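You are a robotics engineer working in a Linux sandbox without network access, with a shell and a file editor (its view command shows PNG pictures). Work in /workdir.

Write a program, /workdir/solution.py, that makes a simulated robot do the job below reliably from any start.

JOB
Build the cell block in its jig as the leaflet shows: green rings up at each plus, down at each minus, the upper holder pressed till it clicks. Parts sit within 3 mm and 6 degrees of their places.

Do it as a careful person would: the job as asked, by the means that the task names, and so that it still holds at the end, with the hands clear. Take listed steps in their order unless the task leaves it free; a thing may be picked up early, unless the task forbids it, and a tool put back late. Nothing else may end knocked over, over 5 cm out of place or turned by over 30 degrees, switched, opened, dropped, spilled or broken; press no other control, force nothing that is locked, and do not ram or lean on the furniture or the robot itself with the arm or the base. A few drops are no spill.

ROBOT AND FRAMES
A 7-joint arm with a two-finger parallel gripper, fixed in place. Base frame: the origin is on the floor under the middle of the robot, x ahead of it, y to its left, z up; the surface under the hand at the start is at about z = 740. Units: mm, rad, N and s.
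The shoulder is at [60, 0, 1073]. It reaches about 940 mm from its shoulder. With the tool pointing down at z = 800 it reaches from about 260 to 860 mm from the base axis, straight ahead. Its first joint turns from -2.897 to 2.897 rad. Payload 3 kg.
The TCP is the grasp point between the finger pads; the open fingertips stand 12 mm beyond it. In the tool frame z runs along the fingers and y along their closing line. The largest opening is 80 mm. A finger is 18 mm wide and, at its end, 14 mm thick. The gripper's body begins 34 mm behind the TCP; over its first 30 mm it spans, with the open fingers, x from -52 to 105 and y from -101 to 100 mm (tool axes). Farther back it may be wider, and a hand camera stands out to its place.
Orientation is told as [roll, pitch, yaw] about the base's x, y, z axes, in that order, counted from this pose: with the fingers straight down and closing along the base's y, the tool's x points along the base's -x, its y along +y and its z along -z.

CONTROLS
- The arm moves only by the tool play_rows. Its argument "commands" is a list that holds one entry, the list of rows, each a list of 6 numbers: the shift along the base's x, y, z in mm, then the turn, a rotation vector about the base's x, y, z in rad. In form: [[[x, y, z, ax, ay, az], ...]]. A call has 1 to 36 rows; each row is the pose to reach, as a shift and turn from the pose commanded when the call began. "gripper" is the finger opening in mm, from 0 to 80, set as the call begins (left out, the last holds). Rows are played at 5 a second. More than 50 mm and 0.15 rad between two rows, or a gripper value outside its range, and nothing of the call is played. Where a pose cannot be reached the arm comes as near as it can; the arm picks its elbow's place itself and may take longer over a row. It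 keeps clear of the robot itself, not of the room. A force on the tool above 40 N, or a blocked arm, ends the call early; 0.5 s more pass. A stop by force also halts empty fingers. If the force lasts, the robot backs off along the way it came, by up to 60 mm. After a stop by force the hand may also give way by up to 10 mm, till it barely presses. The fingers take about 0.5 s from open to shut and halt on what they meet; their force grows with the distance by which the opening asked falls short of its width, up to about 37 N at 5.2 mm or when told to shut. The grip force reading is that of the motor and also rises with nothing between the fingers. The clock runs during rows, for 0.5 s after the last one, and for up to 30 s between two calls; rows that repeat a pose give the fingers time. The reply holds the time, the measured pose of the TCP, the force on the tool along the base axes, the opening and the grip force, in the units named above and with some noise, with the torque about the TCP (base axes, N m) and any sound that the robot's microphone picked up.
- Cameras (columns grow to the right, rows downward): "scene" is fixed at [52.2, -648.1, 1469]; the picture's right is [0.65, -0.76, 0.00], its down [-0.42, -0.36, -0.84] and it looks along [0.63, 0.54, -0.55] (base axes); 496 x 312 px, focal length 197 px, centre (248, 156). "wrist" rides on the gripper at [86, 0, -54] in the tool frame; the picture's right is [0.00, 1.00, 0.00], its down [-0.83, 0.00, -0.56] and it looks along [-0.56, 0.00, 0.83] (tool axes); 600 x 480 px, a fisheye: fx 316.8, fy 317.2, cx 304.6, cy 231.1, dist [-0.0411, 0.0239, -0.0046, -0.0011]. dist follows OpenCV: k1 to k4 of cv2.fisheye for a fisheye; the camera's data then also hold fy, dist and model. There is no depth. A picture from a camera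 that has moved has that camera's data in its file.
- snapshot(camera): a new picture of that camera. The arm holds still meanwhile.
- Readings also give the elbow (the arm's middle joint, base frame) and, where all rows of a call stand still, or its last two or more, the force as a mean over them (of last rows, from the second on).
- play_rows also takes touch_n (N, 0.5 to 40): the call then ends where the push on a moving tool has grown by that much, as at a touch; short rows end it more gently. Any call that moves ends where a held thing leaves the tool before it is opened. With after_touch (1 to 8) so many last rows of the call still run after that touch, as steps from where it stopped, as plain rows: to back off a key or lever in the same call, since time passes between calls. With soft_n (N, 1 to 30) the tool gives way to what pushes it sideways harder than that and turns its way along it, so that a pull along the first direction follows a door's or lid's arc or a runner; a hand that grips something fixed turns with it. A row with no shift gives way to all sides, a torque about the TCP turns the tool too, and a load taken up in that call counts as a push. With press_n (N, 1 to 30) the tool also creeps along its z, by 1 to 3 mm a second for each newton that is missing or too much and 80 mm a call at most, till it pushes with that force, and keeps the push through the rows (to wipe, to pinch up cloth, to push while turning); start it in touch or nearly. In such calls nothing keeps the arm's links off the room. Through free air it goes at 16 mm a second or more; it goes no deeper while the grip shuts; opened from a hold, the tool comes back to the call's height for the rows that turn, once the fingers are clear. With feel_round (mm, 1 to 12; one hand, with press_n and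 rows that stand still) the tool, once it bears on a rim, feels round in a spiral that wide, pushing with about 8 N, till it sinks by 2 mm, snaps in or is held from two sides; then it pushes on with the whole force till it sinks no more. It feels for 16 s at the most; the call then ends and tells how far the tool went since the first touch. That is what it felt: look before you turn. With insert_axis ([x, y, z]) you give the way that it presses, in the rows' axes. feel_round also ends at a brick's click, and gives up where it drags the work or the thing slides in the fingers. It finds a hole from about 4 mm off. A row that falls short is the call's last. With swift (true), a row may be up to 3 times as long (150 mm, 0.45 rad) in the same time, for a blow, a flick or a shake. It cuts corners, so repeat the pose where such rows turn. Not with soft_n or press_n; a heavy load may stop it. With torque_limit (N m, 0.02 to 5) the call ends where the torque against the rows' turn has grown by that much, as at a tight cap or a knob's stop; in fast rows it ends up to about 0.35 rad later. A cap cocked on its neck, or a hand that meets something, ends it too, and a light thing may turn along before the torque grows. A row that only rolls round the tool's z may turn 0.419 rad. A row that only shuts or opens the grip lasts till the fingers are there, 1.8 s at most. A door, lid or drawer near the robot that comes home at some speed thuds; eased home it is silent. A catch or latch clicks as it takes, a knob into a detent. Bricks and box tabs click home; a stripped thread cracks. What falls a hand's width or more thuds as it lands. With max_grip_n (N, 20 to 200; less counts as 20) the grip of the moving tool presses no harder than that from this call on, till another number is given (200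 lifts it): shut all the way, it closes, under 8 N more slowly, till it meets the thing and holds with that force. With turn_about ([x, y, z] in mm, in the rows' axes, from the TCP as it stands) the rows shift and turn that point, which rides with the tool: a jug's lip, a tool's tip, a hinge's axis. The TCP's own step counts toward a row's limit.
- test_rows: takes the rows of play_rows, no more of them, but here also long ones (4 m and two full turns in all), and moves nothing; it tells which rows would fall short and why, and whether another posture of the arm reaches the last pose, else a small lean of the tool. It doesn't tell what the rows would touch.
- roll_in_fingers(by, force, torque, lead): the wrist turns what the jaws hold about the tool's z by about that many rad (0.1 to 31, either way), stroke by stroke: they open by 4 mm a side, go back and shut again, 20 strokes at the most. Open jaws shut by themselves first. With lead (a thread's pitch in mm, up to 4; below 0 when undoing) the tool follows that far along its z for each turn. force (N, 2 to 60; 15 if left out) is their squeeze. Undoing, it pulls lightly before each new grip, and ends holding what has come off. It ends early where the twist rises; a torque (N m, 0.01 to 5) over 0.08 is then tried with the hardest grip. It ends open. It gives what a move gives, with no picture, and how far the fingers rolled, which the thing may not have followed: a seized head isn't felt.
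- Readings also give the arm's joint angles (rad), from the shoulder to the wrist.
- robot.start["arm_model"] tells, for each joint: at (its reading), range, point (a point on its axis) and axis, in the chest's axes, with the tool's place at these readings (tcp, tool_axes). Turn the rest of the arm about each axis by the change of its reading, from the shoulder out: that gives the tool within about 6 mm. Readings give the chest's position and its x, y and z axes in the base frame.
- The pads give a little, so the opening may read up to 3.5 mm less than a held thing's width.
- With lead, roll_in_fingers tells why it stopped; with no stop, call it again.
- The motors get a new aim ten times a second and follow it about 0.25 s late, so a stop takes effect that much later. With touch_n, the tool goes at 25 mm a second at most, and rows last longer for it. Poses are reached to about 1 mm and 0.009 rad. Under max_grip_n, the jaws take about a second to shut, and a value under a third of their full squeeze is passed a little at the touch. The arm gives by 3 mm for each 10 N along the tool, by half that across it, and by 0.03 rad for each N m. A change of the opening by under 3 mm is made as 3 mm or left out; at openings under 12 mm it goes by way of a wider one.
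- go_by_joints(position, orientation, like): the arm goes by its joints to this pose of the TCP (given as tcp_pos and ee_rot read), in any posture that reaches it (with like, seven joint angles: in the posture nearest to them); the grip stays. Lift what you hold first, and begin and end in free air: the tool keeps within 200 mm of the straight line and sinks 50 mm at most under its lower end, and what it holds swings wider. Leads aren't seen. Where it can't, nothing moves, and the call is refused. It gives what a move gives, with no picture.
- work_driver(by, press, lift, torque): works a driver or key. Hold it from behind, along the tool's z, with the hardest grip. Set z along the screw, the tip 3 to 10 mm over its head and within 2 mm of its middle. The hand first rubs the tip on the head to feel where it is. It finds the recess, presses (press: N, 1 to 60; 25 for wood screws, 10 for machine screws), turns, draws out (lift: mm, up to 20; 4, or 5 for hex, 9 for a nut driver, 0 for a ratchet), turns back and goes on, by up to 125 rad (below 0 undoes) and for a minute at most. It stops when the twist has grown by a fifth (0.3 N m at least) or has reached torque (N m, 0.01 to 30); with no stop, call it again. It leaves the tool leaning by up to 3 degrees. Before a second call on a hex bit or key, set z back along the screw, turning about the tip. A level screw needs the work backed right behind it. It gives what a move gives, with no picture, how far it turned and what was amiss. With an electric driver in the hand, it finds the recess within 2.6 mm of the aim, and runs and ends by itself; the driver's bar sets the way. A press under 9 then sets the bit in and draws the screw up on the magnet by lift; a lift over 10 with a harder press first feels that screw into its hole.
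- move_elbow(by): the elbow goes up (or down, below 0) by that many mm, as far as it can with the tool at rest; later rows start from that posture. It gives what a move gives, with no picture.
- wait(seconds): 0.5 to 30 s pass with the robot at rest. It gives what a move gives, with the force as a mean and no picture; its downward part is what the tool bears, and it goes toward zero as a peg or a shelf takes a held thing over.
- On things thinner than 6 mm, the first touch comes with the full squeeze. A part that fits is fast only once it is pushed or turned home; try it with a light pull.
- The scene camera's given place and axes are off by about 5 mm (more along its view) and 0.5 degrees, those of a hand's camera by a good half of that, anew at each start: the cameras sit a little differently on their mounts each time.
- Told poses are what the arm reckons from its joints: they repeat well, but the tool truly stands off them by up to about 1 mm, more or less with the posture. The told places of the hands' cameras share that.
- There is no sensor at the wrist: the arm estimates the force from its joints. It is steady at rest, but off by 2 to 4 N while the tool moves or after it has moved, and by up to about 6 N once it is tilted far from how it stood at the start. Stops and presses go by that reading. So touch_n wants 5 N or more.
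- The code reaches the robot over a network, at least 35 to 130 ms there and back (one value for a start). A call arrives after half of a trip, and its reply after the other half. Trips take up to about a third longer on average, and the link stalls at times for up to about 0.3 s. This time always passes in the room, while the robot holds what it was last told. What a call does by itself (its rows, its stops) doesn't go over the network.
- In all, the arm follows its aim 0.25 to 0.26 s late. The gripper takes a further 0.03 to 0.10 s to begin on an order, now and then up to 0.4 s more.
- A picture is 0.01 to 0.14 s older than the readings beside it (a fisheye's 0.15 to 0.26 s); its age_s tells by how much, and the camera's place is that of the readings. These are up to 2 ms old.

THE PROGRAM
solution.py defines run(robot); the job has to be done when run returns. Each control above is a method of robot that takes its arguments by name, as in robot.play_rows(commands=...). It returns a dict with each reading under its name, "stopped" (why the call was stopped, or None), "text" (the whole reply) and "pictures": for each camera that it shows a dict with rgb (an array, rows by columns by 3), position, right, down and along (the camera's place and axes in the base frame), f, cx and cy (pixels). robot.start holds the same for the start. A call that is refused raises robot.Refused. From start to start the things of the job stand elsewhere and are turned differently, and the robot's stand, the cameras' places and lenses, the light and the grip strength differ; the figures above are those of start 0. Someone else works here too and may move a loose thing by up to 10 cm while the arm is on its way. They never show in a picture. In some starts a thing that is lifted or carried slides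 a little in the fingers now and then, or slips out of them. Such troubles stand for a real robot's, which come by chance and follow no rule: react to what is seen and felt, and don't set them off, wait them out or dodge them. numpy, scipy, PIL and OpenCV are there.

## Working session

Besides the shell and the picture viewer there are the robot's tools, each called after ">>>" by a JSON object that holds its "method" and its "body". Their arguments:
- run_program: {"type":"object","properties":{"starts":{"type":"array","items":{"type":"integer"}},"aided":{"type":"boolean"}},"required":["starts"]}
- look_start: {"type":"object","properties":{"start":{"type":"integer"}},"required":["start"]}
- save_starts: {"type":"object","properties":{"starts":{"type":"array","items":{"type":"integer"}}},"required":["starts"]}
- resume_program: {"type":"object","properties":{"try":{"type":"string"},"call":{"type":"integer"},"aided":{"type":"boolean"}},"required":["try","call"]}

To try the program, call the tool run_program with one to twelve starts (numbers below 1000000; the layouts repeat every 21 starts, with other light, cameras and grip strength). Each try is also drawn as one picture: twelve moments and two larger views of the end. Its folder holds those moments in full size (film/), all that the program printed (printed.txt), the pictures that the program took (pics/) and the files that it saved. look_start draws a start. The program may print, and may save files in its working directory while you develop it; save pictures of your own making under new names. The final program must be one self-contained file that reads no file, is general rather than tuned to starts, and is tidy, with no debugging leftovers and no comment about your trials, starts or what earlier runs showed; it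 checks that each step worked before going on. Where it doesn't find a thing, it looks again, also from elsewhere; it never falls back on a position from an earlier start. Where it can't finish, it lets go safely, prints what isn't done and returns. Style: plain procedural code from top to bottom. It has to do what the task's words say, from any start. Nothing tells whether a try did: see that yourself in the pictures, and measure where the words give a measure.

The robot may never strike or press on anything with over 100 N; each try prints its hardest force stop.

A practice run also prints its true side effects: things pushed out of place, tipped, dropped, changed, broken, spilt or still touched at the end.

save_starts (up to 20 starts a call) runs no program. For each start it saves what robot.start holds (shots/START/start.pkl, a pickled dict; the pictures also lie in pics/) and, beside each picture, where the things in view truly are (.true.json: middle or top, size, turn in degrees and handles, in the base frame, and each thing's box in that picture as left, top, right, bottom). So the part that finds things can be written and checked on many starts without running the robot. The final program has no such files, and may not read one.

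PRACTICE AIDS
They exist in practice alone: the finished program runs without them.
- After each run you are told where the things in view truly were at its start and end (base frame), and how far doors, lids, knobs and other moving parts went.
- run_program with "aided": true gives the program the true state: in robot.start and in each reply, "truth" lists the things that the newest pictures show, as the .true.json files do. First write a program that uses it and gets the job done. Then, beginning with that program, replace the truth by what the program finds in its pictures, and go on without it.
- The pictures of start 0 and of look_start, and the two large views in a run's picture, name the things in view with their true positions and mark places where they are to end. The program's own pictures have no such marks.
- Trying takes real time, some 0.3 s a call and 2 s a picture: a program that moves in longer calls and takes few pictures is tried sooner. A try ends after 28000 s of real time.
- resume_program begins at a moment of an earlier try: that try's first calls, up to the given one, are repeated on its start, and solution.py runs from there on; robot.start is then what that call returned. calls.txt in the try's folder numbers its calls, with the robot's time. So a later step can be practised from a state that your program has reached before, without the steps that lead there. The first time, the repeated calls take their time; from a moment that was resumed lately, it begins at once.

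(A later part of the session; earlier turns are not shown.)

```bash
cd /workdir; wc -l src/*.py src_031/*.py; cat src/a_head.py src/b_pics.py src/c_models.py
```

```text
    99 src/a_head.py
    91 src/b_pics.py
    72 src/c_models.py
   202 src/d_fit.py
   168 src/e_arm.py
   218 src/f_find.py
   157 src/g_plan.py
   338 src/h_hand.py
   240 src/i_job.py
    99 src_031/a_head.py
    91 src_031/b_pics.py
    72 src_031/c_models.py
   202 src_031/d_fit.py
   146 src_031/e_arm.py
   185 src_031/f_find.py
   153 src_031/g_plan.py
   333 src_031/h_hand.py
   240 src_031/i_job.py
  3106 total
"""Build a 2 x 6 cell block in its jig, guided by the hand camera.

Lengths are in mm. A pose is a 4 x 4 matrix in the base frame.
"""
from itertools import product

import cv2
import numpy as np
from scipy.ndimage import gaussian_filter1d, maximum_filter, uniform_filter1d
from scipy.spatial.transform import Rotation

TABLE = 740.0
SHOULDER = np.array([60.0, 0.0, 1073.0])
FINGERS_DOWN = np.diag([-1.0, 1.0, -1.0])

# What the program knows: the robot, its last reading, the pose last commanded,
# the correction of the camera's mount, and the things on the bench.
S = {}


class Trouble(Exception):
    """A step did not work."""


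# ---------------------------------------------------------------- poses

def pose(position=(0, 0, 0), rotation=np.eye(3)):
    T = np.eye(4)
    T[:3, :3], T[:3, 3] = rotation, position
    return T


def turn(axis, degrees):
    return Rotation.from_euler(axis, degrees, degrees=True).as_matrix()


def flat(x, y, z, yaw=0.0):
    return pose((x, y, z), turn('z', yaw))


def nudge(step):
    """The pose of a shift (mm) and a rotation vector (degrees)."""
    return pose(step[:3], Rotation.from_rotvec(np.radians(step[3:])).as_matrix())


def as_step(T):
    return np.r_[T[:3, 3], np.degrees(Rotation.from_matrix(T[:3, :3]).as_rotvec())]


def inv(T):
    return np.linalg.inv(T)


def move(T, points):
    return np.asarray(points, float) @ T[:3, :3].T + T[:3, 3]


def raised(T, height):
    return pose((0, 0, height)) @ T


def backed(T, distance):
    """The tool pose T, drawn back along its fingers."""
    return T @ pose((0, 0, -distance))


def turned(T, rotation, point):
    """T, turned about a point."""
    return pose(point, rotation) @ pose(-point) @ T


def levelled(T, height):
    return flat(T[0, 3], T[1, 3], height, yaw_of(T))


def yaw_of(T):
    return np.degrees(np.arctan2(T[1, 0], T[0, 0]))


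def wrap(degrees, period=360):
    return (degrees + period / 2) % period - period / 2


def bearing(point):
    return np.degrees(np.arctan2(point[1] - SHOULDER[1], point[0] - SHOULDER[0]))


def radius(point):
    return np.hypot(point[0] - SHOULDER[0], point[1] - SHOULDER[1])


def polar(distance, azimuth, z):
    a = np.radians(azimuth)
    return np.array([SHOULDER[0] + distance * np.cos(a), SHOULDER[1] + distance * np.sin(a), z])


def unit(v):
    return v / (np.linalg.norm(v, axis=-1, keepdims=True) + 1e-12)


# ---------------------------------------------------------------- pictures

# Colour classes, one bit each, so that they can be joined with |.
MAT, PURPLE, BLUE, ORANGE, YELLOW, RED, BLACK, GREY, RING, PCB, HIDDEN = (1 << i for i in range(11))
MAT_RGB = np.array([74.0, 140.0, 109.0])


def balance(rgb):
    """Scale the colours so that the bench mat looks the same in any light."""
    r, g, b = rgb[::4, ::4].reshape(-1, 3).T + 1.0
    mat = (g > 50) & (abs(r / g - 0.53) < 0.16) & (abs(b / g - 0.78) < 0.16)
    if mat.sum() > 400:
        S['gain'] = MAT_RGB / np.median(np.c_[r, g, b][mat], axis=0)
    return (rgb * S.get('gain', 1.0)).astype(np.float32)


def classify(rgb):
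    h, s, v = cv2.split(cv2.cvtColor(cv2.GaussianBlur(rgb, (0, 0), 0.6), cv2.COLOR_RGB2HSV))
    rules = [((v < 85) & (s * v < 18), BLACK),
             (s < 0.2, GREY),
             ((h > 243) & (h < 320), PURPLE),
             ((h > 195) & (h <= 243), BLUE),
             ((h >= 320) | (h < 10), RED),
             (h < 36, ORANGE),
             (h < 75, YELLOW),
             ((s > 0.42) & (h < 145) & (v > 140), RING),
             ((s > 0.6) & (h < 152), PCB)]
    return np.select(*zip(*rules), MAT).astype(np.uint16)


def camera_pose(picture):
    u, _, v = np.linalg.svd(np.array([picture[k] for k in ('right', 'down', 'along')], float).T)
    return pose(picture['position'], u @ v)


def project(points):
    """Pixels of points given in the fisheye camera's frame."""
    focal, middle, k = S['lens']
    r = np.hypot(points[..., 0], points[..., 1]) + 1e-9
    a = np.minimum(np.arctan2(r, points[..., 2]), 1.5)
    return middle + focal * points[..., :2] * (a * np.polyval(k, a * a) / r)[..., None]


def rays(pixels):
    """Directions, in the camera's frame, in which these pixels look."""
    focal, middle, k = S['lens']
    xy = (pixels - middle) / focal
    a = d = np.linalg.norm(xy, axis=-1, keepdims=True) + 1e-9
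    for _ in range(6):
        a = d / np.polyval(k, a * a)
    return np.concatenate([xy * np.sin(a) / d, np.cos(a)], -1)


def learn_camera(picture, tool):
    """Note the lens, the camera's place on the tool, and where each pixel looks."""
    S['lens'] = (np.array([picture['f'], picture['fy']]), np.array([picture['cx'], picture['cy']]),
                 np.r_[picture['dist'][::-1], 1.0])
    S['mount'], S['mount error'] = inv(tool) @ camera_pose(picture), np.zeros(6)
    rows, columns = picture['rgb'].shape[:2]
    S['rays'] = rays(np.dstack(np.meshgrid(np.arange(columns), np.arange(rows))).astype(float))


def make_view(picture, opening):
    """A picture with its colour classes; the hand and the dark corners count as hidden."""
    rgb = balance(picture['rgb'].astype(np.float32))
    label = classify(rgb)
    eye, d = S['mount'][:3, 3], S['rays'] @ S['mount'][:3, :3].T
    back = np.maximum(-d[..., 0], 1e-6)
    fingers = ((eye[2] + (eye[0] - 11) * d[..., 2] / back < 15)
               & ((eye[0] + 9) * abs(d[..., 1]) / back > opening / 2 - 3))
    label[fingers | (back > 2.6 * d[..., 2]) | (S['rays'][..., 2] < 0.5)] = HIDDEN
    label[[0, -1]] = label[:, [0, -1]] = HIDDEN
    return {'rgb': rgb, 'label': label, 'tool': camera_pose(picture) @ inv(S['mount'])}


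def camera_of(view):
    return view['tool'] @ nudge(S['mount error']) @ S['mount']


def labels_at(view, pixels):
    rows, columns = view['label'].shape
    return view['label'][np.clip(np.rint(pixels[..., 1]).astype(int), 0, rows - 1),
                         np.clip(np.rint(pixels[..., 0]).astype(int), 0, columns - 1)]



def colour_share(views, points, colours):
    """The share of these points, as far as the views show them, that has one of the colours."""
    label = np.concatenate([labels_at(view, project(move(inv(camera_of(view)), points))) for view in views])
    return ((label & colours) > 0).sum() / max(1, (label != HIDDEN).sum())

# ---------------------------------------------------------------- shapes of the things

def prism(colour, outline, z0, z1):
    """A convex upright solid: its bounding planes, and points along its edges."""
    a = np.array(outline, float)
    b = np.roll(a, -1, 0)
    sides = np.c_[unit(b - a)[:, ::-1] * (1, -1), np.zeros(len(a))]
    up = np.array([0, 0, 1.0])
    edges = []
    for i, side in enumerate(sides):
        for p, q, other in (((*a[i], z1), (*b[i], z1), up), ((*a[i], z0), (*b[i], z0), -up),
                            ((*a[i], z0), (*a[i], z1), sides[i - 1])):
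            p, q = np.array(p), np.array(q)
            count = max(1, int(np.linalg.norm(q - p) / 4))
            edges += [(p + (q - p) * (k + 0.5) / count, unit(q - p), side, other) for k in range(count)]
    return {'colour': colour, 'outline': a, 'z': (z0, z1), 'edges': np.array(edges),
            'normals': np.vstack([sides, up, -up]), 'offsets': np.r_[(sides[:, :2] * a).sum(1), z1, -z0]}


def box(colour, x0, x1, y0, y1, z0, z1):
    (x0, x1), (y0, y1) = sorted((x0, x1)), sorted((y0, y1))
    return prism(colour, [(x0, y0), (x1, y0), (x1, y1), (x0, y1)], z0, z1)


def rod(colour, x, y, r, z0, z1):
    a = np.arange(24) * np.pi / 12
    return prism(colour, np.c_[np.cos(a), np.sin(a)] * r * 1.005 + (x, y), z0, z1)


BOTH = (-1, 1)
COLUMNS = (np.arange(6) - 2.5) * 24.5
SOCKETS = [(u, v) for v in (17.5, -17.5) for u in COLUMNS]
POCKETS = (-49.0, 0.0, 49.0)
MARKS_AT = -52.0
PARTS = {'lower holder': 1, 'cell': 12, 'board': 1, 'upper holder': 1, 'plate': 3}
SLEEVE = PURPLE | BLUE | RED

# The block's frame has x along its rows and y away from the jig's strip of marks.
# A cell's z points to its plus end.
SHAPES = {
    'jig': [box(GREY, -115, 115, -61.5, 54.9, -8, 0)]
    + [box(ORANGE, s * 40.4, s * 72.5, t * 31.1, t * 40.4, 0, 7.3) for s in BOTH for t in BOTH]
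    + [box(ORANGE, s * 84.3, s * 95.4, -14, 14, 0, 8) for s in BOTH],
    'lower holder': [box(BLACK, -73.7, 73.7, -29.9, 29.9, 0, 1.8)]
    + [rod(BLACK, u, v, 11.8, 1.8, 15.3) for u, v in SOCKETS]
    + [box(BLACK, s * 77.5, s * 82.4, -6.9, 6.9, 0, 72.2) for s in BOTH]
    + [box(BLACK, s * 73.7, s * 77.5, -6.9, 6.9, 0, 60.2) for s in BOTH],
    'upper holder': [box(BLUE, -73.5, 73.5, -29.6, 29.6, 9.4, 11.7), box(BLUE, -86.2, 86.2, -7, 7, 9.4, 11.7)]
    + [box(BLUE, -73.5, 73.5, s * 28.7, s * 29.6, 11.7, 14.5) for s in BOTH]
    + [box(BLUE, s * 72.6, s * 73.5, -28.7, 28.7, 11.7, 14.5) for s in BOTH]
    + [box(BLUE, s * 84, s * 86.2, -7, 7, 1, 9.4) for s in BOTH]
    + [rod(BLUE, u, v, 12.1, 0, 9.4) for u, v in SOCKETS],
    'cell': [rod(SLEEVE, 0, 0, 10.25, -35, 25.3), rod(GREY, 0, 0, 10.3, 25.3, 32),
             rod(SLEEVE, 0, 0, 10.3, 32, 34.8), rod(GREY, 0, 0, 8.3, -35.2, -35),
             rod(RING, 0, 0, 9.9, 34.8, 34.9), rod(GREY, 0, 0, 5.1, 34.9, 35)],
    'board': [box(PCB | RING, -76.9, 76.9, -0.8, 0.8, 0, 65.8)]
    + [box(GREY, s * 33, s * 60, s * -3.5, s * -0.8, 18.2, 28.1) for s in BOTH]
    + [box(BLACK, s * -60, s * -44, s * -2.3, s * -0.8, 16.2, 32) for s in BOTH]
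    + [box(BLACK, s * (x - 4.5), s * (x + 4.5), s * -2.3, s * -0.8, 18, 28)
       for s in BOTH for x in (-27.4, -14.4, -1.5, 11.5)],
    'stand': [box(ORANGE, -49.7, 49.7, -30, 30, 0, 6), box(ORANGE, -45.3, 45.3, -11.7, 11.7, 6, 18.5)],
    'plate': [box(GREY, -22.5, 22.5, -27, 27, 0, 0.4), box(GREY, -7, 7, -0.3, 0.3, 0.4, 20)],
    'caddy': [box(YELLOW, -66, 66, -43, 43, 0, 6)]
    + [rod(YELLOW, x, y, 14, 6, 24) for x in (-46, 0, 46) for y in (-23, 23)],
    'leaflet': [box(GREY, -215, 215, 0, 40, 0, 300)],
}


def thing(kind, T):
    return {'kind': kind, 'pose': T}
```

```bash
cd /workdir; cat src/d_fit.py src/e_arm.py
```

```text
# ---------------------------------------------------------------- measuring poses

def first_hits(things, eye, directions):
    """Distance and colour of the first solid on each ray."""
    distance, colour = np.full(len(directions), np.inf), np.zeros(len(directions), int)
    for item in things:
        back = inv(item['pose'])
        o, d = move(back, eye), directions @ back[:3, :3].T
        for part in SHAPES[item['kind']]:
            along = d @ part['normals'].T + 1e-12
            t = (part['offsets'] - part['normals'] @ o) / along
            enter = np.where(along < 0, t, 0).max(1)
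            hit = (enter < np.where(along > 0, t, np.inf).min(1)) & (enter < distance)
            distance[hit], colour[hit] = enter[hit], part['colour']
    return distance, colour


def outline(view, item, scene):
    """Points of a thing where its colour should meet another in this view, with the edge's normal."""
    parts = SHAPES[item['kind']]
    edges = np.vstack([part['edges'] for part in parts])
    colour = np.concatenate([np.full(len(part['edges']), part['colour']) for part in parts])
    camera = camera_of(view)
    seen = inv(camera) @ item['pose']
    sight = inv(seen)[:3, 3] - edges[:, 0]
    keep = (sight * edges[:, 2]).sum(1) * (sight * edges[:, 3]).sum(1) < 0
    keep &= labels_at(view, project(move(seen, edges[:, 0]))) != HIDDEN
    if item['kind'] == 'jig':
        keep &= edges[:, 0, 2] > -1
    edges, colour, sight = edges[keep], colour[keep], sight[keep]
    points = edges[:, 0]
    pixels = project(move(seen, points))
    outward = np.cross(edges[:, 1], sight)
    outward *= np.sign((outward * (edges[:, 2] + edges[:, 3])).sum(1))[:, None]
    normals = unit(project(move(seen, points + 0.1 * edges[:, 1])) - pixels)[:, ::-1] * (1, -1)
    normals *= np.sign((normals * (project(move(seen, points + 0.1 * unit(outward))) - pixels)).sum(1))[:, None]
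    probes = np.vstack([pixels + k * normals for k in (-1.5, 0.3, 2.5)])
    distance, met = first_hits(scene, camera[:3, 3], rays(probes) @ camera[:3, :3].T)
    distance, same = distance.reshape(3, -1), met.reshape(3, -1) == colour
    keep = same[0] & ~same[1:].any(0) & (distance[1] > np.linalg.norm(sight, axis=1) - 3)
    return points[keep], pixels[keep], normals[keep], colour[keep]


def find_edges(view, pixels, normals, colour, reach):
    """How far out along each normal the colour really ends (pixels), and whether it does.

    Mere shading of the thing's own colour counts little.
    """
    s = np.arange(-reach - 3, reach + 3.01, 0.25)
    line = (pixels[:, None] + s[:, None] * normals[:, None]).astype(np.float32)
    beside = (normals[:, None, ::-1] * (1, -1)).astype(np.float32)
    rgb = sum(cv2.remap(view['rgb'], line + k * beside, None, cv2.INTER_CUBIC) for k in (-1, 0, 1)) / 3
    label = labels_at(view, line)
    inside = ((label & colour[:, None]) > 0).astype(float)
    own = unit((rgb * inside[..., None]).sum(1))[:, None] * np.where(colour == BLACK, 0, 0.85)[:, None, None]
    change = gaussian_filter1d(rgb, 2.5, axis=1, order=1) * 4
    slope = np.linalg.norm(change - unit(own) * (change * own).sum(2, keepdims=True), axis=2)
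    inside = uniform_filter1d(inside, 7, axis=1)
    gate = np.clip(inside[:, 4:-20] - inside[:, 20:-4], 0, 1)
    peak = (slope[:, 12:-12] >= slope[:, 11:-13]) & (slope[:, 12:-12] >= slope[:, 13:-11])
    merit = peak * gate * np.sqrt(slope[:, 12:-12]) * np.exp(-0.5 * (s[12:-12] / reach) ** 2)
    i, k = np.arange(len(pixels)), merit.argmax(1)
    a, b, c = (slope[i, k + 12 + j] for j in (-1, 0, 1))
    found = (merit[i, k] > 0) & (gate[i, k] > 0.4) & (b > 3) & (label[i, k + 24] != HIDDEN)
    return s[k + 12] + 0.125 * (a - c) / np.minimum(a - 2 * b + c, -1e-6), found


def fit(item, views, spread, others=(), reaches=(8, 5, 3, 2), pivot=np.eye(4), mount_spread=np.zeros(6), joined=()):
    """Fit a thing's outline to the views; returns its pose and the share of the outline that matches.

    The spreads say how far the pose (in the frame `pivot` of the thing) and the camera's mount may be off.
    The `joined` things move with it, and their outlines count too.
    """
    start, spreads = item['pose'] @ pivot, np.r_[spread, mount_spread]
    free, x, mount, share = np.flatnonzero(spreads), np.zeros(12), S['mount error'], 0.0
    group = [item, *joined]
    others = [other for other in others if not any(other is member for member in group)]
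    offsets = [inv(item['pose']) @ member['pose'] for member in group]

    def placed(x):
        S['mount error'] = mount + x[6:]
        return start @ nudge(x[:6]) @ inv(pivot)

    for reach in reaches:
        matches, expected = [], 0
        moved = [thing(member['kind'], placed(x) @ offset) for member, offset in zip(group, offsets)]
        for view, (member, offset) in product(views, zip(moved, offsets)):
            points, pixels, normals, colour = outline(view, member, moved + others)
            expected += len(points)
            if len(points):
                out, ok = find_edges(view, pixels, normals, colour, reach)
                matches.append((view, move(offset, points[ok]), (pixels + out[:, None] * normals)[ok], normals[ok]))
        count = sum(len(match[1]) for match in matches)
        if count < 8:
            return item['pose'], 0.0

        def errors(x):
            T = placed(x)
            return np.concatenate([((project(move(inv(camera_of(view)) @ T, points)) - pixels) * normals).sum(1)
                                   for view, points, pixels, normals in matches])

        for _ in range(5):
            e = errors(x)
            J = np.array([(errors(x + 0.01 * np.eye(12)[k]) - e) / 0.01 for k in free]).T
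            w = min(1, 30 * len(views) / count) / 0.3 ** 2 / (1 + (e / (0.25 * reach)) ** 2)
            prior = 1 / spreads[free] ** 2
            x[free] -= np.linalg.solve(J.T @ (w[:, None] * J) + np.diag(prior), J.T @ (w * e) + prior * x[free])
        share = (abs(errors(x)) < 1.2).sum() / expected
    return placed(x), share


# ---------------------------------------------------------------- searching

GRID = 2.0


def plan_view(views, middle, half, z):
    """The level z as the views agree on it: a function from colours to a map of their share."""
    x, y = np.meshgrid(*(m + np.arange(-half, half + 1, GRID) for m in middle[:2]))
    points = np.dstack([x, y, np.full_like(x, z)])
    shares = {}
    for view in views:
        camera = camera_of(view)
        down = (camera[2, 3] - z) / np.linalg.norm(points - camera[:3, 3], axis=2)
        near = down > 0.45
        label = labels_at(view, project(move(inv(camera), points[near])))
        for colour in np.unique(label[label != HIDDEN]):
            shares.setdefault(colour, np.zeros(x.shape, np.float32))[near] += (label == colour) * down[near] ** 3
    total = sum(shares.values()) + np.full(x.shape, 0.01, np.float32)
    return points, lambda colours: sum(share for colour, share in shares.items() if colour & colours) / total


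def stencil(shapes, yaw, size):
    """A mask of these outlines, turned by yaw, with weights that add up to one."""
    mask = np.zeros((4 * size, 4 * size), np.uint8)
    for shape, value in shapes:
        corners = shape['outline'] @ turn('z', yaw)[:2, :2].T * 4 / GRID + 2 * size - 0.5
        cv2.fillConvexPoly(mask, np.rint(corners).astype(np.int32), value)
    mask = cv2.resize(mask.astype(np.float32), (size, size), interpolation=cv2.INTER_AREA)
    return mask / mask.sum()


def patch(colours, weight, shapes, holes=()):
    return colours, weight, [(shape, 1) for shape in shapes] + [(hole, 0) for hole in holes]


def slab(x, y):
    return box(0, -x, x, -y, y, 0, 1)


def disc(r, x=0.0, y=0.0):
    return rod(0, x, y, r, 0, 1)


def blot(colours, x, y):
    """A rectangle of a colour, with something else around it."""
    return [patch(colours, 1, [slab(x - 2, y - 2)]), patch(colours, -1, [slab(x + 10, y + 10)], [slab(x + 3, y + 3)])]


# How things look from above: the level to look at, the turns to try, and patches of colour.
PATTERNS = {
    'jig': (TABLE + 10, range(0, 360, 4),
            [patch(ORANGE, 0.5, SHAPES['jig'][1:]),
             patch(GREY | RED, 0.5, [box(0, -111, 111, -59, 52, 0, 1)], [slab(96, 41)]),
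             patch(GREY | RED, -0.5, [box(0, -124, 124, -71, 64, 0, 1)], [box(0, -116, 116, -63, 56, 0, 1)]),
             patch(RED, 1, [box(0, -70, 70, MARKS_AT - 6, MARKS_AT + 6, 0, 1)])]),
    'lower holder': (TABLE + 8, range(0, 180, 4), blot(BLACK, 76, 30)),
    'upper holder': (TABLE + 10, range(0, 180, 4), blot(BLUE, 76, 30)),
    'stand': (TABLE + 10, range(0, 180, 5), blot(ORANGE, 47, 22)),
    'plate': (TABLE, range(0, 180, 6), blot(GREY, 22.5, 27)),
    'caddy': (TABLE + 6, range(0, 180, 5), blot(YELLOW, 66, 43)),
    'leaflet': (TABLE, range(0, 360, 3),
                [patch(GREY, 1, [box(0, -205, 205, 4, 40, 0, 1)]),
                 patch(GREY, -1, [box(0, -205, 205, -16, -4, 0, 1)]),
                 patch(GREY, -0.5, [box(0, s * 222, s * 250, 0, 20, 0, 1) for s in BOTH])]),
    'plus end': (TABLE + 73, [0], [patch(RING, 1, [disc(9.5)], [disc(5.5)]), patch(GREY, 0.3, [disc(3.5)]),
                                   patch(RING, -1, [disc(17)], [disc(13)])]),
    'minus end': (TABLE + 73, [0], [patch(GREY, 0.8, [disc(7)]), patch(PURPLE, 0.5, [disc(11)], [disc(8.5)]),
                                    patch(GREY, -1, [disc(14)], [disc(11)])]),
    'lying board': (TABLE + 4, range(0, 180, 4), blot(PCB | RING, 77, 33)),
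    'lying holder': (TABLE + 28, range(0, 180, 4), blot(BLACK, 76, 20)),
    'stray cell': (TABLE + 17, [0], [patch(PURPLE, 1, [disc(14)]), patch(PURPLE, 0, [disc(35)])]),
}


def search(views, name, middle, half, least):
    """Places within `half` of `middle` that match a pattern, best first: (score, x, y, yaw)."""
    z, yaws, patches = PATTERNS[name]
    extent = max(np.linalg.norm(shape['outline'], axis=1).max() for _, _, shapes in patches for shape, _ in shapes)
    size = 2 * int(extent / GRID) + 3
    points, share = plan_view(views, middle, half + extent, z)
    maps = [np.asarray(share(colours), np.float32) for colours, _, _ in patches]
    best, best_yaw = np.full(points.shape[:2], -1.0), np.zeros(points.shape[:2])
    for yaw in yaws:
        score = sum(weight * cv2.filter2D(image, -1, stencil(shapes, yaw, size))
                    for image, (_, weight, shapes) in zip(maps, patches))
        best_yaw[score > best], best = yaw, np.maximum(best, score)
    peaks = (best > least) & (best == maximum_filter(best, size // 2))
    peaks &= (abs(points[..., :2] - middle[:2]) <= half).all(2)
    return sorted(zip(best[peaks], points[peaks, 0], points[peaks, 1], best_yaw[peaks]), reverse=True)


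# ---------------------------------------------------------------- the arm

CRUISE = 920.0


def tool_pose(position, yaw, lean=(0, 0)):
    """Fingers down, turned by yaw, then leant by a level rotation vector (degrees)."""
    return pose(position, nudge([0, 0, 0, *lean, 0])[:3, :3] @ turn('z', yaw) @ FINGERS_DOWN)


def angles_of(T):
    """The yaw and lean of a tool pose; the yaw is counted the way the wrist can turn."""
    axis = np.cross((0, 0, -1), T[:3, 2])
    lean = unit(axis)[:2] * np.degrees(np.arctan2(np.linalg.norm(axis), -T[2, 2]))
    yaw = yaw_of(nudge([0, 0, 0, *-lean, 0])[:3, :3] @ T[:3, :3] @ FINGERS_DOWN)
    middle = bearing(T[:3, 3]) + 45
    return np.r_[middle + wrap(yaw - middle), lean]


def reach_left(T):
    """How far the wrist is from the limits of its reach. Near the robot, the tool cannot lean far outward."""
    z = T[:3, 2]
    wrist = T[:3, 3] - 207 * z - SHOULDER
    along, outward = wrist @ z, np.degrees(np.arctan2(z[:2] @ unit(wrist[:2]), -z[2]))
    return min(719 - np.hypot(along, np.linalg.norm(wrist - along * z) - 88),
               np.linalg.norm(wrist[:2]) - max(220, 7 * outward + 95))


def note(reply):
    S['reading'] = reply
    S['heard'] |= set(str(reply.get('heard')).replace(',', ' ').split())
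    S['tool'] = pose(reply['tcp_pos'], Rotation.from_euler('xyz', reply['ee_rot']).as_matrix() @ FINGERS_DOWN)


def leg(a, b, pace):
    """Poses along a straight way from a to b, with a soft start and end; pace is in mm per row."""
    qa, qb = np.r_[a[:3, 3], angles_of(a)], np.r_[b[:3, 3], angles_of(b)]
    change = qb - qa
    count = int(max(np.linalg.norm(change[:3]) / pace, (abs(change[3]) + np.linalg.norm(change[4:])) / 6) + 1)
    t = np.arange(1, count + 1) / count
    t = t - 0.35 * np.sin(2 * np.pi * t) / (2 * np.pi)
    return [tool_pose(q[:3], q[3], q[4:]) for q in qa + t[:, None] * change]


def follow(path, **options):
    """Play these tool poses; returns why the arm stopped early, if it did."""
    while path:
        rows = []
        for T in path[:36]:
            rotation = Rotation.from_matrix(T[:3, :3] @ S['aim'][:3, :3].T).as_rotvec()
            if np.linalg.norm(rotation) > 2.8:
                break
            rows.append([float(x) for x in np.r_[T[:3, 3] - S['aim'][:3, 3], rotation]])
        note(S['robot'].play_rows(commands=[rows], **options))
        S['aim'], path = path[len(rows) - 1], path[len(rows):]
        stopped = S['reading']['stopped'] or ('out of reach' if 'out of reach' in S['reading']['text'] else None)
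        if stopped:
            S['aim'] = S['tool']
            if 'left the tool' in stopped and S['held'] is not None:
                item, S['held'] = S['held'], None
                raise Trouble(f"the {item['kind']} slipped out of the fingers")
            return stopped
    return None


def through(*targets, pace=34):
    """The path by way of these poses, with a rest at its end."""
    path = [S['aim']]
    for T in targets:
        path += leg(path[-1], T, pace)
    return path[1:] + [path[-1]] * 2


def must(stopped):
    if stopped:
        raise Trouble(f'the arm stopped: {stopped}')


def glide(*targets, pace=34, **options):
    """Go through free air by way of these poses."""
    must(follow(through(*targets, pace=pace), **options))


def aloft(T):
    """The pose above T, drawn in from the back of the bench, where the hand can turn and cruise."""
    p = T[:3, 3]
    return pose(polar(min(radius(p), 680), bearing(p), max(p[2], CRUISE)), T[:3, :3])


def above(T):
    return raised(T, max(0, CRUISE - T[2, 3]))


def route(T):
    """The path up, across and down to T."""
    here = S['aim']
    if np.linalg.norm(as_step(inv(here) @ T)[3:]) < 25 and min(here[2, 3], T[2, 3]) >= CRUISE:
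        return through(T)
    return through(above(here), aloft(here), aloft(T), above(T), T)


def unwind():
    """Take up the arm's plainest posture, high over the front of the bench."""
    azimuth = bearing(S['aim'][:3, 3])
    T, yaw = tool_pose(polar(460, azimuth, 1020), azimuth), float(np.radians(azimuth))
    follow(route(T))
    note(S['robot'].go_by_joints(position=T[:3, 3].tolist(), orientation=[0, 0, yaw],
                                 like=[yaw, -0.3, 0, 2.55, 0, 0.9, 0]))
    S['aim'] = S['tool'] if S['reading']['stopped'] else T
    debug('straight', S['reading']['joint angles'], (S['tool'] - T)[:3, 3])


def straighten_arm():
    """Over many moves the elbow wanders round to the side, or the wrist flips over; bring them back in line."""
    joints = S['reading']['joint angles']
    if abs(joints[2]) > 0.5 or abs(joints[4]) > 2:
        unwind()


def travel(T, **options):
    """Go to T; if a joint comes to its end on the way, start over from the plainest posture."""
    stopped = follow(route(T), **options)
    if stopped == 'out of reach':
        unwind()
        stopped = follow(route(T), **options)
    must(stopped)


def settle(T, within=0.25):
    """Correct the arm's small errors until the measured pose is T."""
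    for _ in range(4):
        error = as_step(inv(S['tool']) @ T)
        if np.linalg.norm(error[:2]) < within and abs(error[2]) < 2 * within and abs(error[3:]).max() < within:
            break
        glide(S['aim'] @ nudge(0.7 * error))
    S['aim'] = T


def fingers(opening, **options):
    """Set the fingers, and return the opening at which they come to rest."""
    follow([S['aim']] * 4, gripper=float(opening), **options)
    return S['reading']['opening']


def look():
    return make_view(S['robot'].snapshot(camera='wrist')['pictures']['wrist'], S['reading']['opening'])


def look_from(T, **options):
    travel(T, **options)
    return look()


def facing(target, yaw, distance, slant=0.0, lean=(0, 0)):
    """The tool pose whose camera is `distance` from the target, which it sees `slant` off the fingers' line."""
    T = tool_pose((0, 0, 0), yaw, lean)
    sight = np.array([-np.sin(np.radians(slant)), 0, np.cos(np.radians(slant))])
    return pose(target - T[:3, :3] @ (S['mount'][:3, 3] + distance * sight), T[:3, :3])


def within_reach(T):
    """T, drawn toward the middle of the bench as far as the arm needs."""
    for _ in range(40):
        if reach_left(T) < 8:
            p = T[:3, 3]
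            T = pose(polar(radius(p) + 10 * np.sign(600 - radius(p)), bearing(p), p[2]), T[:3, :3])
    return T
```

```bash
cd /workdir; cat src/f_find.py
```

```text
# ---------------------------------------------------------------- finding the things

def find_jig(view):
    views = [view]
    start = bearing(S['tool'][:3, 3])
    for azimuth in (0, -35, 35, None):
        for _, x, y, yaw in search(views, 'jig', polar(450, start / 2, 0), 550, 0.55):
            T, share = fit(thing('jig', flat(x, y, TABLE + 8.2, yaw)), views[-1:], [8, 8, 0, 0, 0, 4])
            if share > 0.35:
                return thing('jig', T)
        if azimuth is not None:
            views.append(look_from(tool_pose(polar(480, azimuth, 1040), azimuth)))
    raise Trouble('the jig was not found')


def camera_shift(views):
    """How far the camera is off its told place, as the black tips of the open fingers show it."""
    black = np.mean([classify(view['rgb']) == BLACK for view in views], 0) > 0.7
    _, blobs = cv2.connectedComponents(black.astype(np.uint8))
    across, offsets = np.zeros((3, 3)), np.zeros(3)
    for side in BOTH:
        tip = np.array([3.0, side * 43.32, 0.85])
        u, v = project(move(inv(S['mount']), tip)).astype(int)
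        sight = S['mount'][:3, :3] @ unit(S['rays'][blobs == np.median(blobs[v - 9:v + 10, u - 9:u + 10])].mean(0))
        across += np.eye(3) - np.outer(sight, sight)
        offsets += (np.eye(3) - np.outer(sight, sight)) @ (tip - S['mount'][:3, 3])
    return np.linalg.solve(across, offsets)


def calibrate(jig):
    """Look at the jig from several sides, and solve for its pose and the camera's true mount."""
    middle, ahead = jig['pose'][:3, 3], yaw_of(jig['pose']) + 90
    views = [look_from(facing(middle, ahead + yaw, distance, slant))
             for yaw, distance, slant in ((-80, 270, 22), (0, 330, 30), (0, 250, 0), (90, 270, 22), (170, 270, 15))]
    S['mount error'] = np.r_[camera_shift(views), 0, 0, 0]
    jig['pose'], share = fit(jig, views, [8, 8, 0.2, 0.15, 0.15, 3], reaches=(8, 5, 3, 2, 2),
                             mount_spread=[0.1, 0.05, 0.1, 0.7, 0.7, 0.7])
    if share < 0.5:
        raise Trouble('the jig could not be measured')
    return views


def read_marks(jig, views):
    """The sign of each column: 1 where the jig's strip has a red plus, else -1."""
    cross = np.array([(0, 0, 0), (3, 0, 0), (-3, 0, 0), (0, 3, 0), (0, -3, 0)])
    shares = [colour_share(views, move(jig['pose'], cross + (u, MARKS_AT, 0)), RED) for u in COLUMNS]
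    debug('marks', np.array(shares))
    return [1 if share > max(shares) / 2 else -1 for share in shares]


def survey(jig):
    """Pictures of the whole bench, from other places each time."""
    straighten_arm()
    S['surveys'] += 1
    inner, aside = ((470, 0), (410, 8), (440, -8))[S['surveys'] % 3]
    stops = [(inner, a) for a in (40, 11, -18, -47)] + [(720, a) for a in (-50, -29, -8, 13, 34)]
    views = []
    for distance, azimuth in stops:
        azimuth += bearing(jig['pose'][:3, 3]) + aside
        views.append(look_from(tool_pose(polar(distance, azimuth, 1020), azimuth)))
    return views


def known(kind, placed=None):
    return [item for item in S['things'] if item['kind'] == kind and placed in (None, 'placed' in item)]


def nearby(item, distance=170):
    """The other things that may hide this one."""
    return [other for other in S['things'] if other is not item and other['kind'] != 'leaflet'
            and np.linalg.norm(other['pose'][:2, 3] - item['pose'][:2, 3]) < distance]


def best_views(views, point, count=3):
    """The views that show a point, and what is around it, from nearest by."""
    around = point + 40 * np.array([(0, 0, 0), (1, 0, 0), (-1, 0, 0), (0, 1, 0), (0, -1, 0)])
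    costs = []
    for view in views:
        hidden = labels_at(view, project(move(inv(camera_of(view)), around))) == HIDDEN
        costs.append(np.inf if hidden[0] else np.linalg.norm(camera_of(view)[:3, 3] - point) + 100 * hidden.sum())
    return [views[k] for k in np.argsort(costs)[:count] if costs[k] < np.inf]


def without(view, items):
    """The view with these things blotted out."""
    label = view['label'].copy()
    for item in items:
        points = move(inv(camera_of(view)) @ item['pose'], 1.1 * cloud(item['kind']))
        if points[:, 2].min() > 20:
            cv2.fillConvexPoly(label, cv2.convexHull(np.rint(project(points)).astype(np.int32)), HIDDEN)
    return dict(view, label=label)


def end_up(item):
    """1 for a thing the right way up, -1 for one upside down, 0 for one on its side or for a leaning cell."""
    up = item['pose'][2, 2]
    return int(np.sign(up)) if abs(up) > (0.97 if item['kind'] == 'cell' else 0.7) else 0


def refit(item, views, shift=4.0, rise=0.6, reaches=(8, 5, 3, 2), joined=(), may_turn=True, may_tilt=False):
    """Fit a thing that rests on something: it is free to shift and turn, but as a rule hardly to rise, nor to tilt."""
    spin = 0 if not may_turn or (item['kind'] == 'cell' and end_up(item)) else shift
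    return fit(item, views, [shift, shift, rise, 6 * may_tilt, 6 * may_tilt, spin], nearby(item), reaches,
               pose(rotation=item['pose'][:3, :3].T), joined=joined)


def band_shows(cell, views):
    """Whether the white band shows at that end of a cell which is taken for plus."""
    sight = unit(move(inv(cell), camera_of(views[0])[:3, 3]) * (1, 1, 0))
    return colour_share(views[:1], move(cell, 10.3 * sight + [(0, 0, z) for z in (27, 28.6, 30)]), GREY) > 0.6


def refit_loose(item, views):
    """Fit a loose thing. If it fits poorly as it is, it may have come to lie on something else."""
    kind, lying = item['kind'], end_up(item) == 0
    askew = 0.04 < abs(item['pose'][2, 2]) < 0.997
    T, share = refit(item, views, rise=3.0 if askew else 0.6, may_tilt=askew)
    if share < 0.65 and (lying or kind not in ('cell', 'board', 'stand')):
        propped, better = max((refit(thing(kind, raised(item['pose'], height)), views, 5.0, 5.0, (12, 8, 5, 3, 2),
                                     may_tilt=True) for height in (0, 10, 22)), key=lambda result: result[1])
        if better > max(0.5, share + 0.15) and move(propped, cloud(kind))[:, 2].min() > TABLE - 3:
            debug('propped', kind, desc(propped), share, better)
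            T, share = propped, better
    return T, share


def sleeve_line(x, y, views):
    """The middle and the axis of a cell near this place: the line that best keeps to its colour in all the views."""
    random = np.random.default_rng(0)
    maps = [dict(view, label=cv2.GaussianBlur((view['label'] == PURPLE) + 0.3 * (view['label'] == HIDDEN), (0, 0), 4))
            for view in (without(view, known('cell')) for view in views)]
    lines = np.array([[(x, y, TABLE + 25), (0, 0, 0)]])
    for shift, swing in ((22, 1), (8, 0.3), (4, 0.12), (2, 0.06)):
        lines = lines[random.integers(len(lines), size=6000)] + random.normal(size=(6000, 2, 3)) * [[shift], [swing]]
        lines[:, 1] = unit(lines[:, 1])
        points = lines[:, :1] + np.linspace(-31, 31, 9)[:, None] * lines[:, 1:]
        score = sum(np.sqrt(labels_at(view, project(move(inv(camera_of(view)), points)))).sum(1) for view in maps)
        lines = lines[np.argsort(-score * (points[..., 2].min(1) > TABLE))[:30]]
    return lines[0]


def guesses(pattern, x, y, yaw, views):
    """The kind of thing and the poses that a match of a pattern stands for."""
    if pattern.endswith('end'):
        in_caddy = any((abs(move(inv(caddy['pose']), (x, y, TABLE))) < (66, 43, 9)).all() for caddy in known('caddy'))
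        return 'cell', [pose((x, y, TABLE + 35 + 6 * in_caddy), turn('x', 0 if pattern == 'plus end' else 180))]
    if pattern == 'stray cell':
        middle, axis = sleeve_line(x, y, views)
        yaw, tilt = np.degrees([np.arctan2(axis[1], axis[0]), np.arccos(axis[2])])
        rests = [(middle[2], tilt), (TABLE + 10.3, 90) if abs(axis[2]) < 0.7 else (TABLE + 35, 180 * (axis[2] < 0))]
        return 'cell', [pose((*middle[:2], z), turn('ZY', [yaw, tilt + flip])) @ pose((0, 0, 3))
                        for z, tilt in rests for flip in (0, 180)]
    if pattern == 'lying holder':
        return 'lower holder', [flat(x, y, TABLE + 32, yaw + a) @ pose((0, v, 0), turn('x', 105))
                                for a in (0, 180) for v in (0, 12)]
    if pattern == 'lying board':
        return 'board', [flat(x, y, TABLE + 3, yaw + a) @ pose((0, 33, 0), turn('x', 90)) for a in (0, 180)]
    if pattern == 'stand':
        return 'board', [flat(x, y, TABLE + 7.5, yaw) @ pose((u, v, 0)) for u in (0, -20, 20) for v in (-17, 0, 17)]
    return pattern, [flat(x, y, TABLE, yaw)]


def add_things(pattern, views, wanted, least, least_share=0.4):
    """Add up to `wanted` things that match a pattern and whose outline confirms it."""
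    jig = S['jig']['pose']
    # The block's place is left out, and for the grey plates all of the grey jig.
    left_out = (115, 58) if pattern == 'plate' else (80, 32)
    if wanted <= 0:
        return
    for _, x, y, yaw in search(views, pattern, polar(600, bearing(jig[:3, 3]) - 8, 0), 640, least)[:wanted + 8]:
        if wanted <= 0 or radius((x, y)) > 1000 or (abs(move(inv(jig), (x, y, 0))[:2]) < left_out).all():
            continue
        kind, poses = guesses(pattern, x, y, yaw)
        showing = best_views(views, poses[0][:3, 3])
        fits = [refit_loose(thing(kind, T), showing) for T in poses]
        if pattern == 'lying cell':
            fits = [(T, share + (0.2 if band_shows(T, showing) else -0.2)) for T, share in fits]
        T, share = max(fits, key=lambda result: result[1])
        if share > least_share and all(np.linalg.norm(T[:2, 3] - other['pose'][:2, 3]) > 15 for other in known(kind)):
            S['things'].append(thing(kind, T))
            wanted -= 1


def take_stock():
    """Survey the bench and list anew all that is not yet built in."""
    jig = S['jig']
    views = S['survey'] = survey(jig)
    S['things'] = [item for item in S['things'] if 'placed' in item]
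    S['things'] += [thing('leaflet', flat(x, y, TABLE, yaw) @ pose(rotation=turn('x', -30))) for _, x, y, yaw
                    in search(views, 'leaflet', polar(850, bearing(jig['pose'][:3, 3]) - 5, 0), 200, 0.6)[:1]]
    add_things('caddy', views, 2, 0.4)
    for pattern, least in (('plus end', 0.42), ('minus end', 0.6), ('lying cell', 0.25)):
        add_things(pattern, views, PARTS['cell'] - len(known('cell')), least)
    for kind in ('lower holder', 'upper holder', 'plate'):
        add_things(kind, views, PARTS[kind] - len(known(kind)), 0.4)
    add_things('lying holder', views, 1 - len(known('lower holder')), 0.3)
    # In its stand the board shows little of itself; unless it lies somewhere, a faint match will do.
    for pattern, least_share in (('stand', 0.45), ('lying board', 0.4), ('stand', 0.2)):
        add_things(pattern, views, 1 - len(known('board')), 0.3, least_share)
    for board in filter(end_up, known('board', placed=False)):
        S['stand'] = thing('stand', raised(board['pose'], -7.5))
    S['things'] += [S['stand']] if 'stand' in S else []


def free_spot(without):
    """A place on the bare mat, in easy reach and far from the other things and from the bench's front edge."""
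    jig = S['jig']['pose']
    middle = bearing(jig[:3, 3])
    around = np.array([(x, y, 0) for x in range(-100, 101, 25) for y in range(-100, 101, 25)])

    def merit(spot):
        room = np.linalg.norm(obstacles(spot, without)[:, :2] - spot[:2], axis=1).min(initial=170)
        bare = colour_share(best_views(S['survey'], spot, 1) or S['survey'], spot + around, MAT)
        forward = max(0, -60 - move(inv(jig), spot)[1])
        return room + 200 * bare - forward / 2 - abs(radius(spot) - 560) / 5 - abs(bearing(spot) - middle) / 2

    return max((polar(r, middle + a, TABLE) for r in range(440, 681, 40) for a in range(-42, 43, 6)), key=merit)
```

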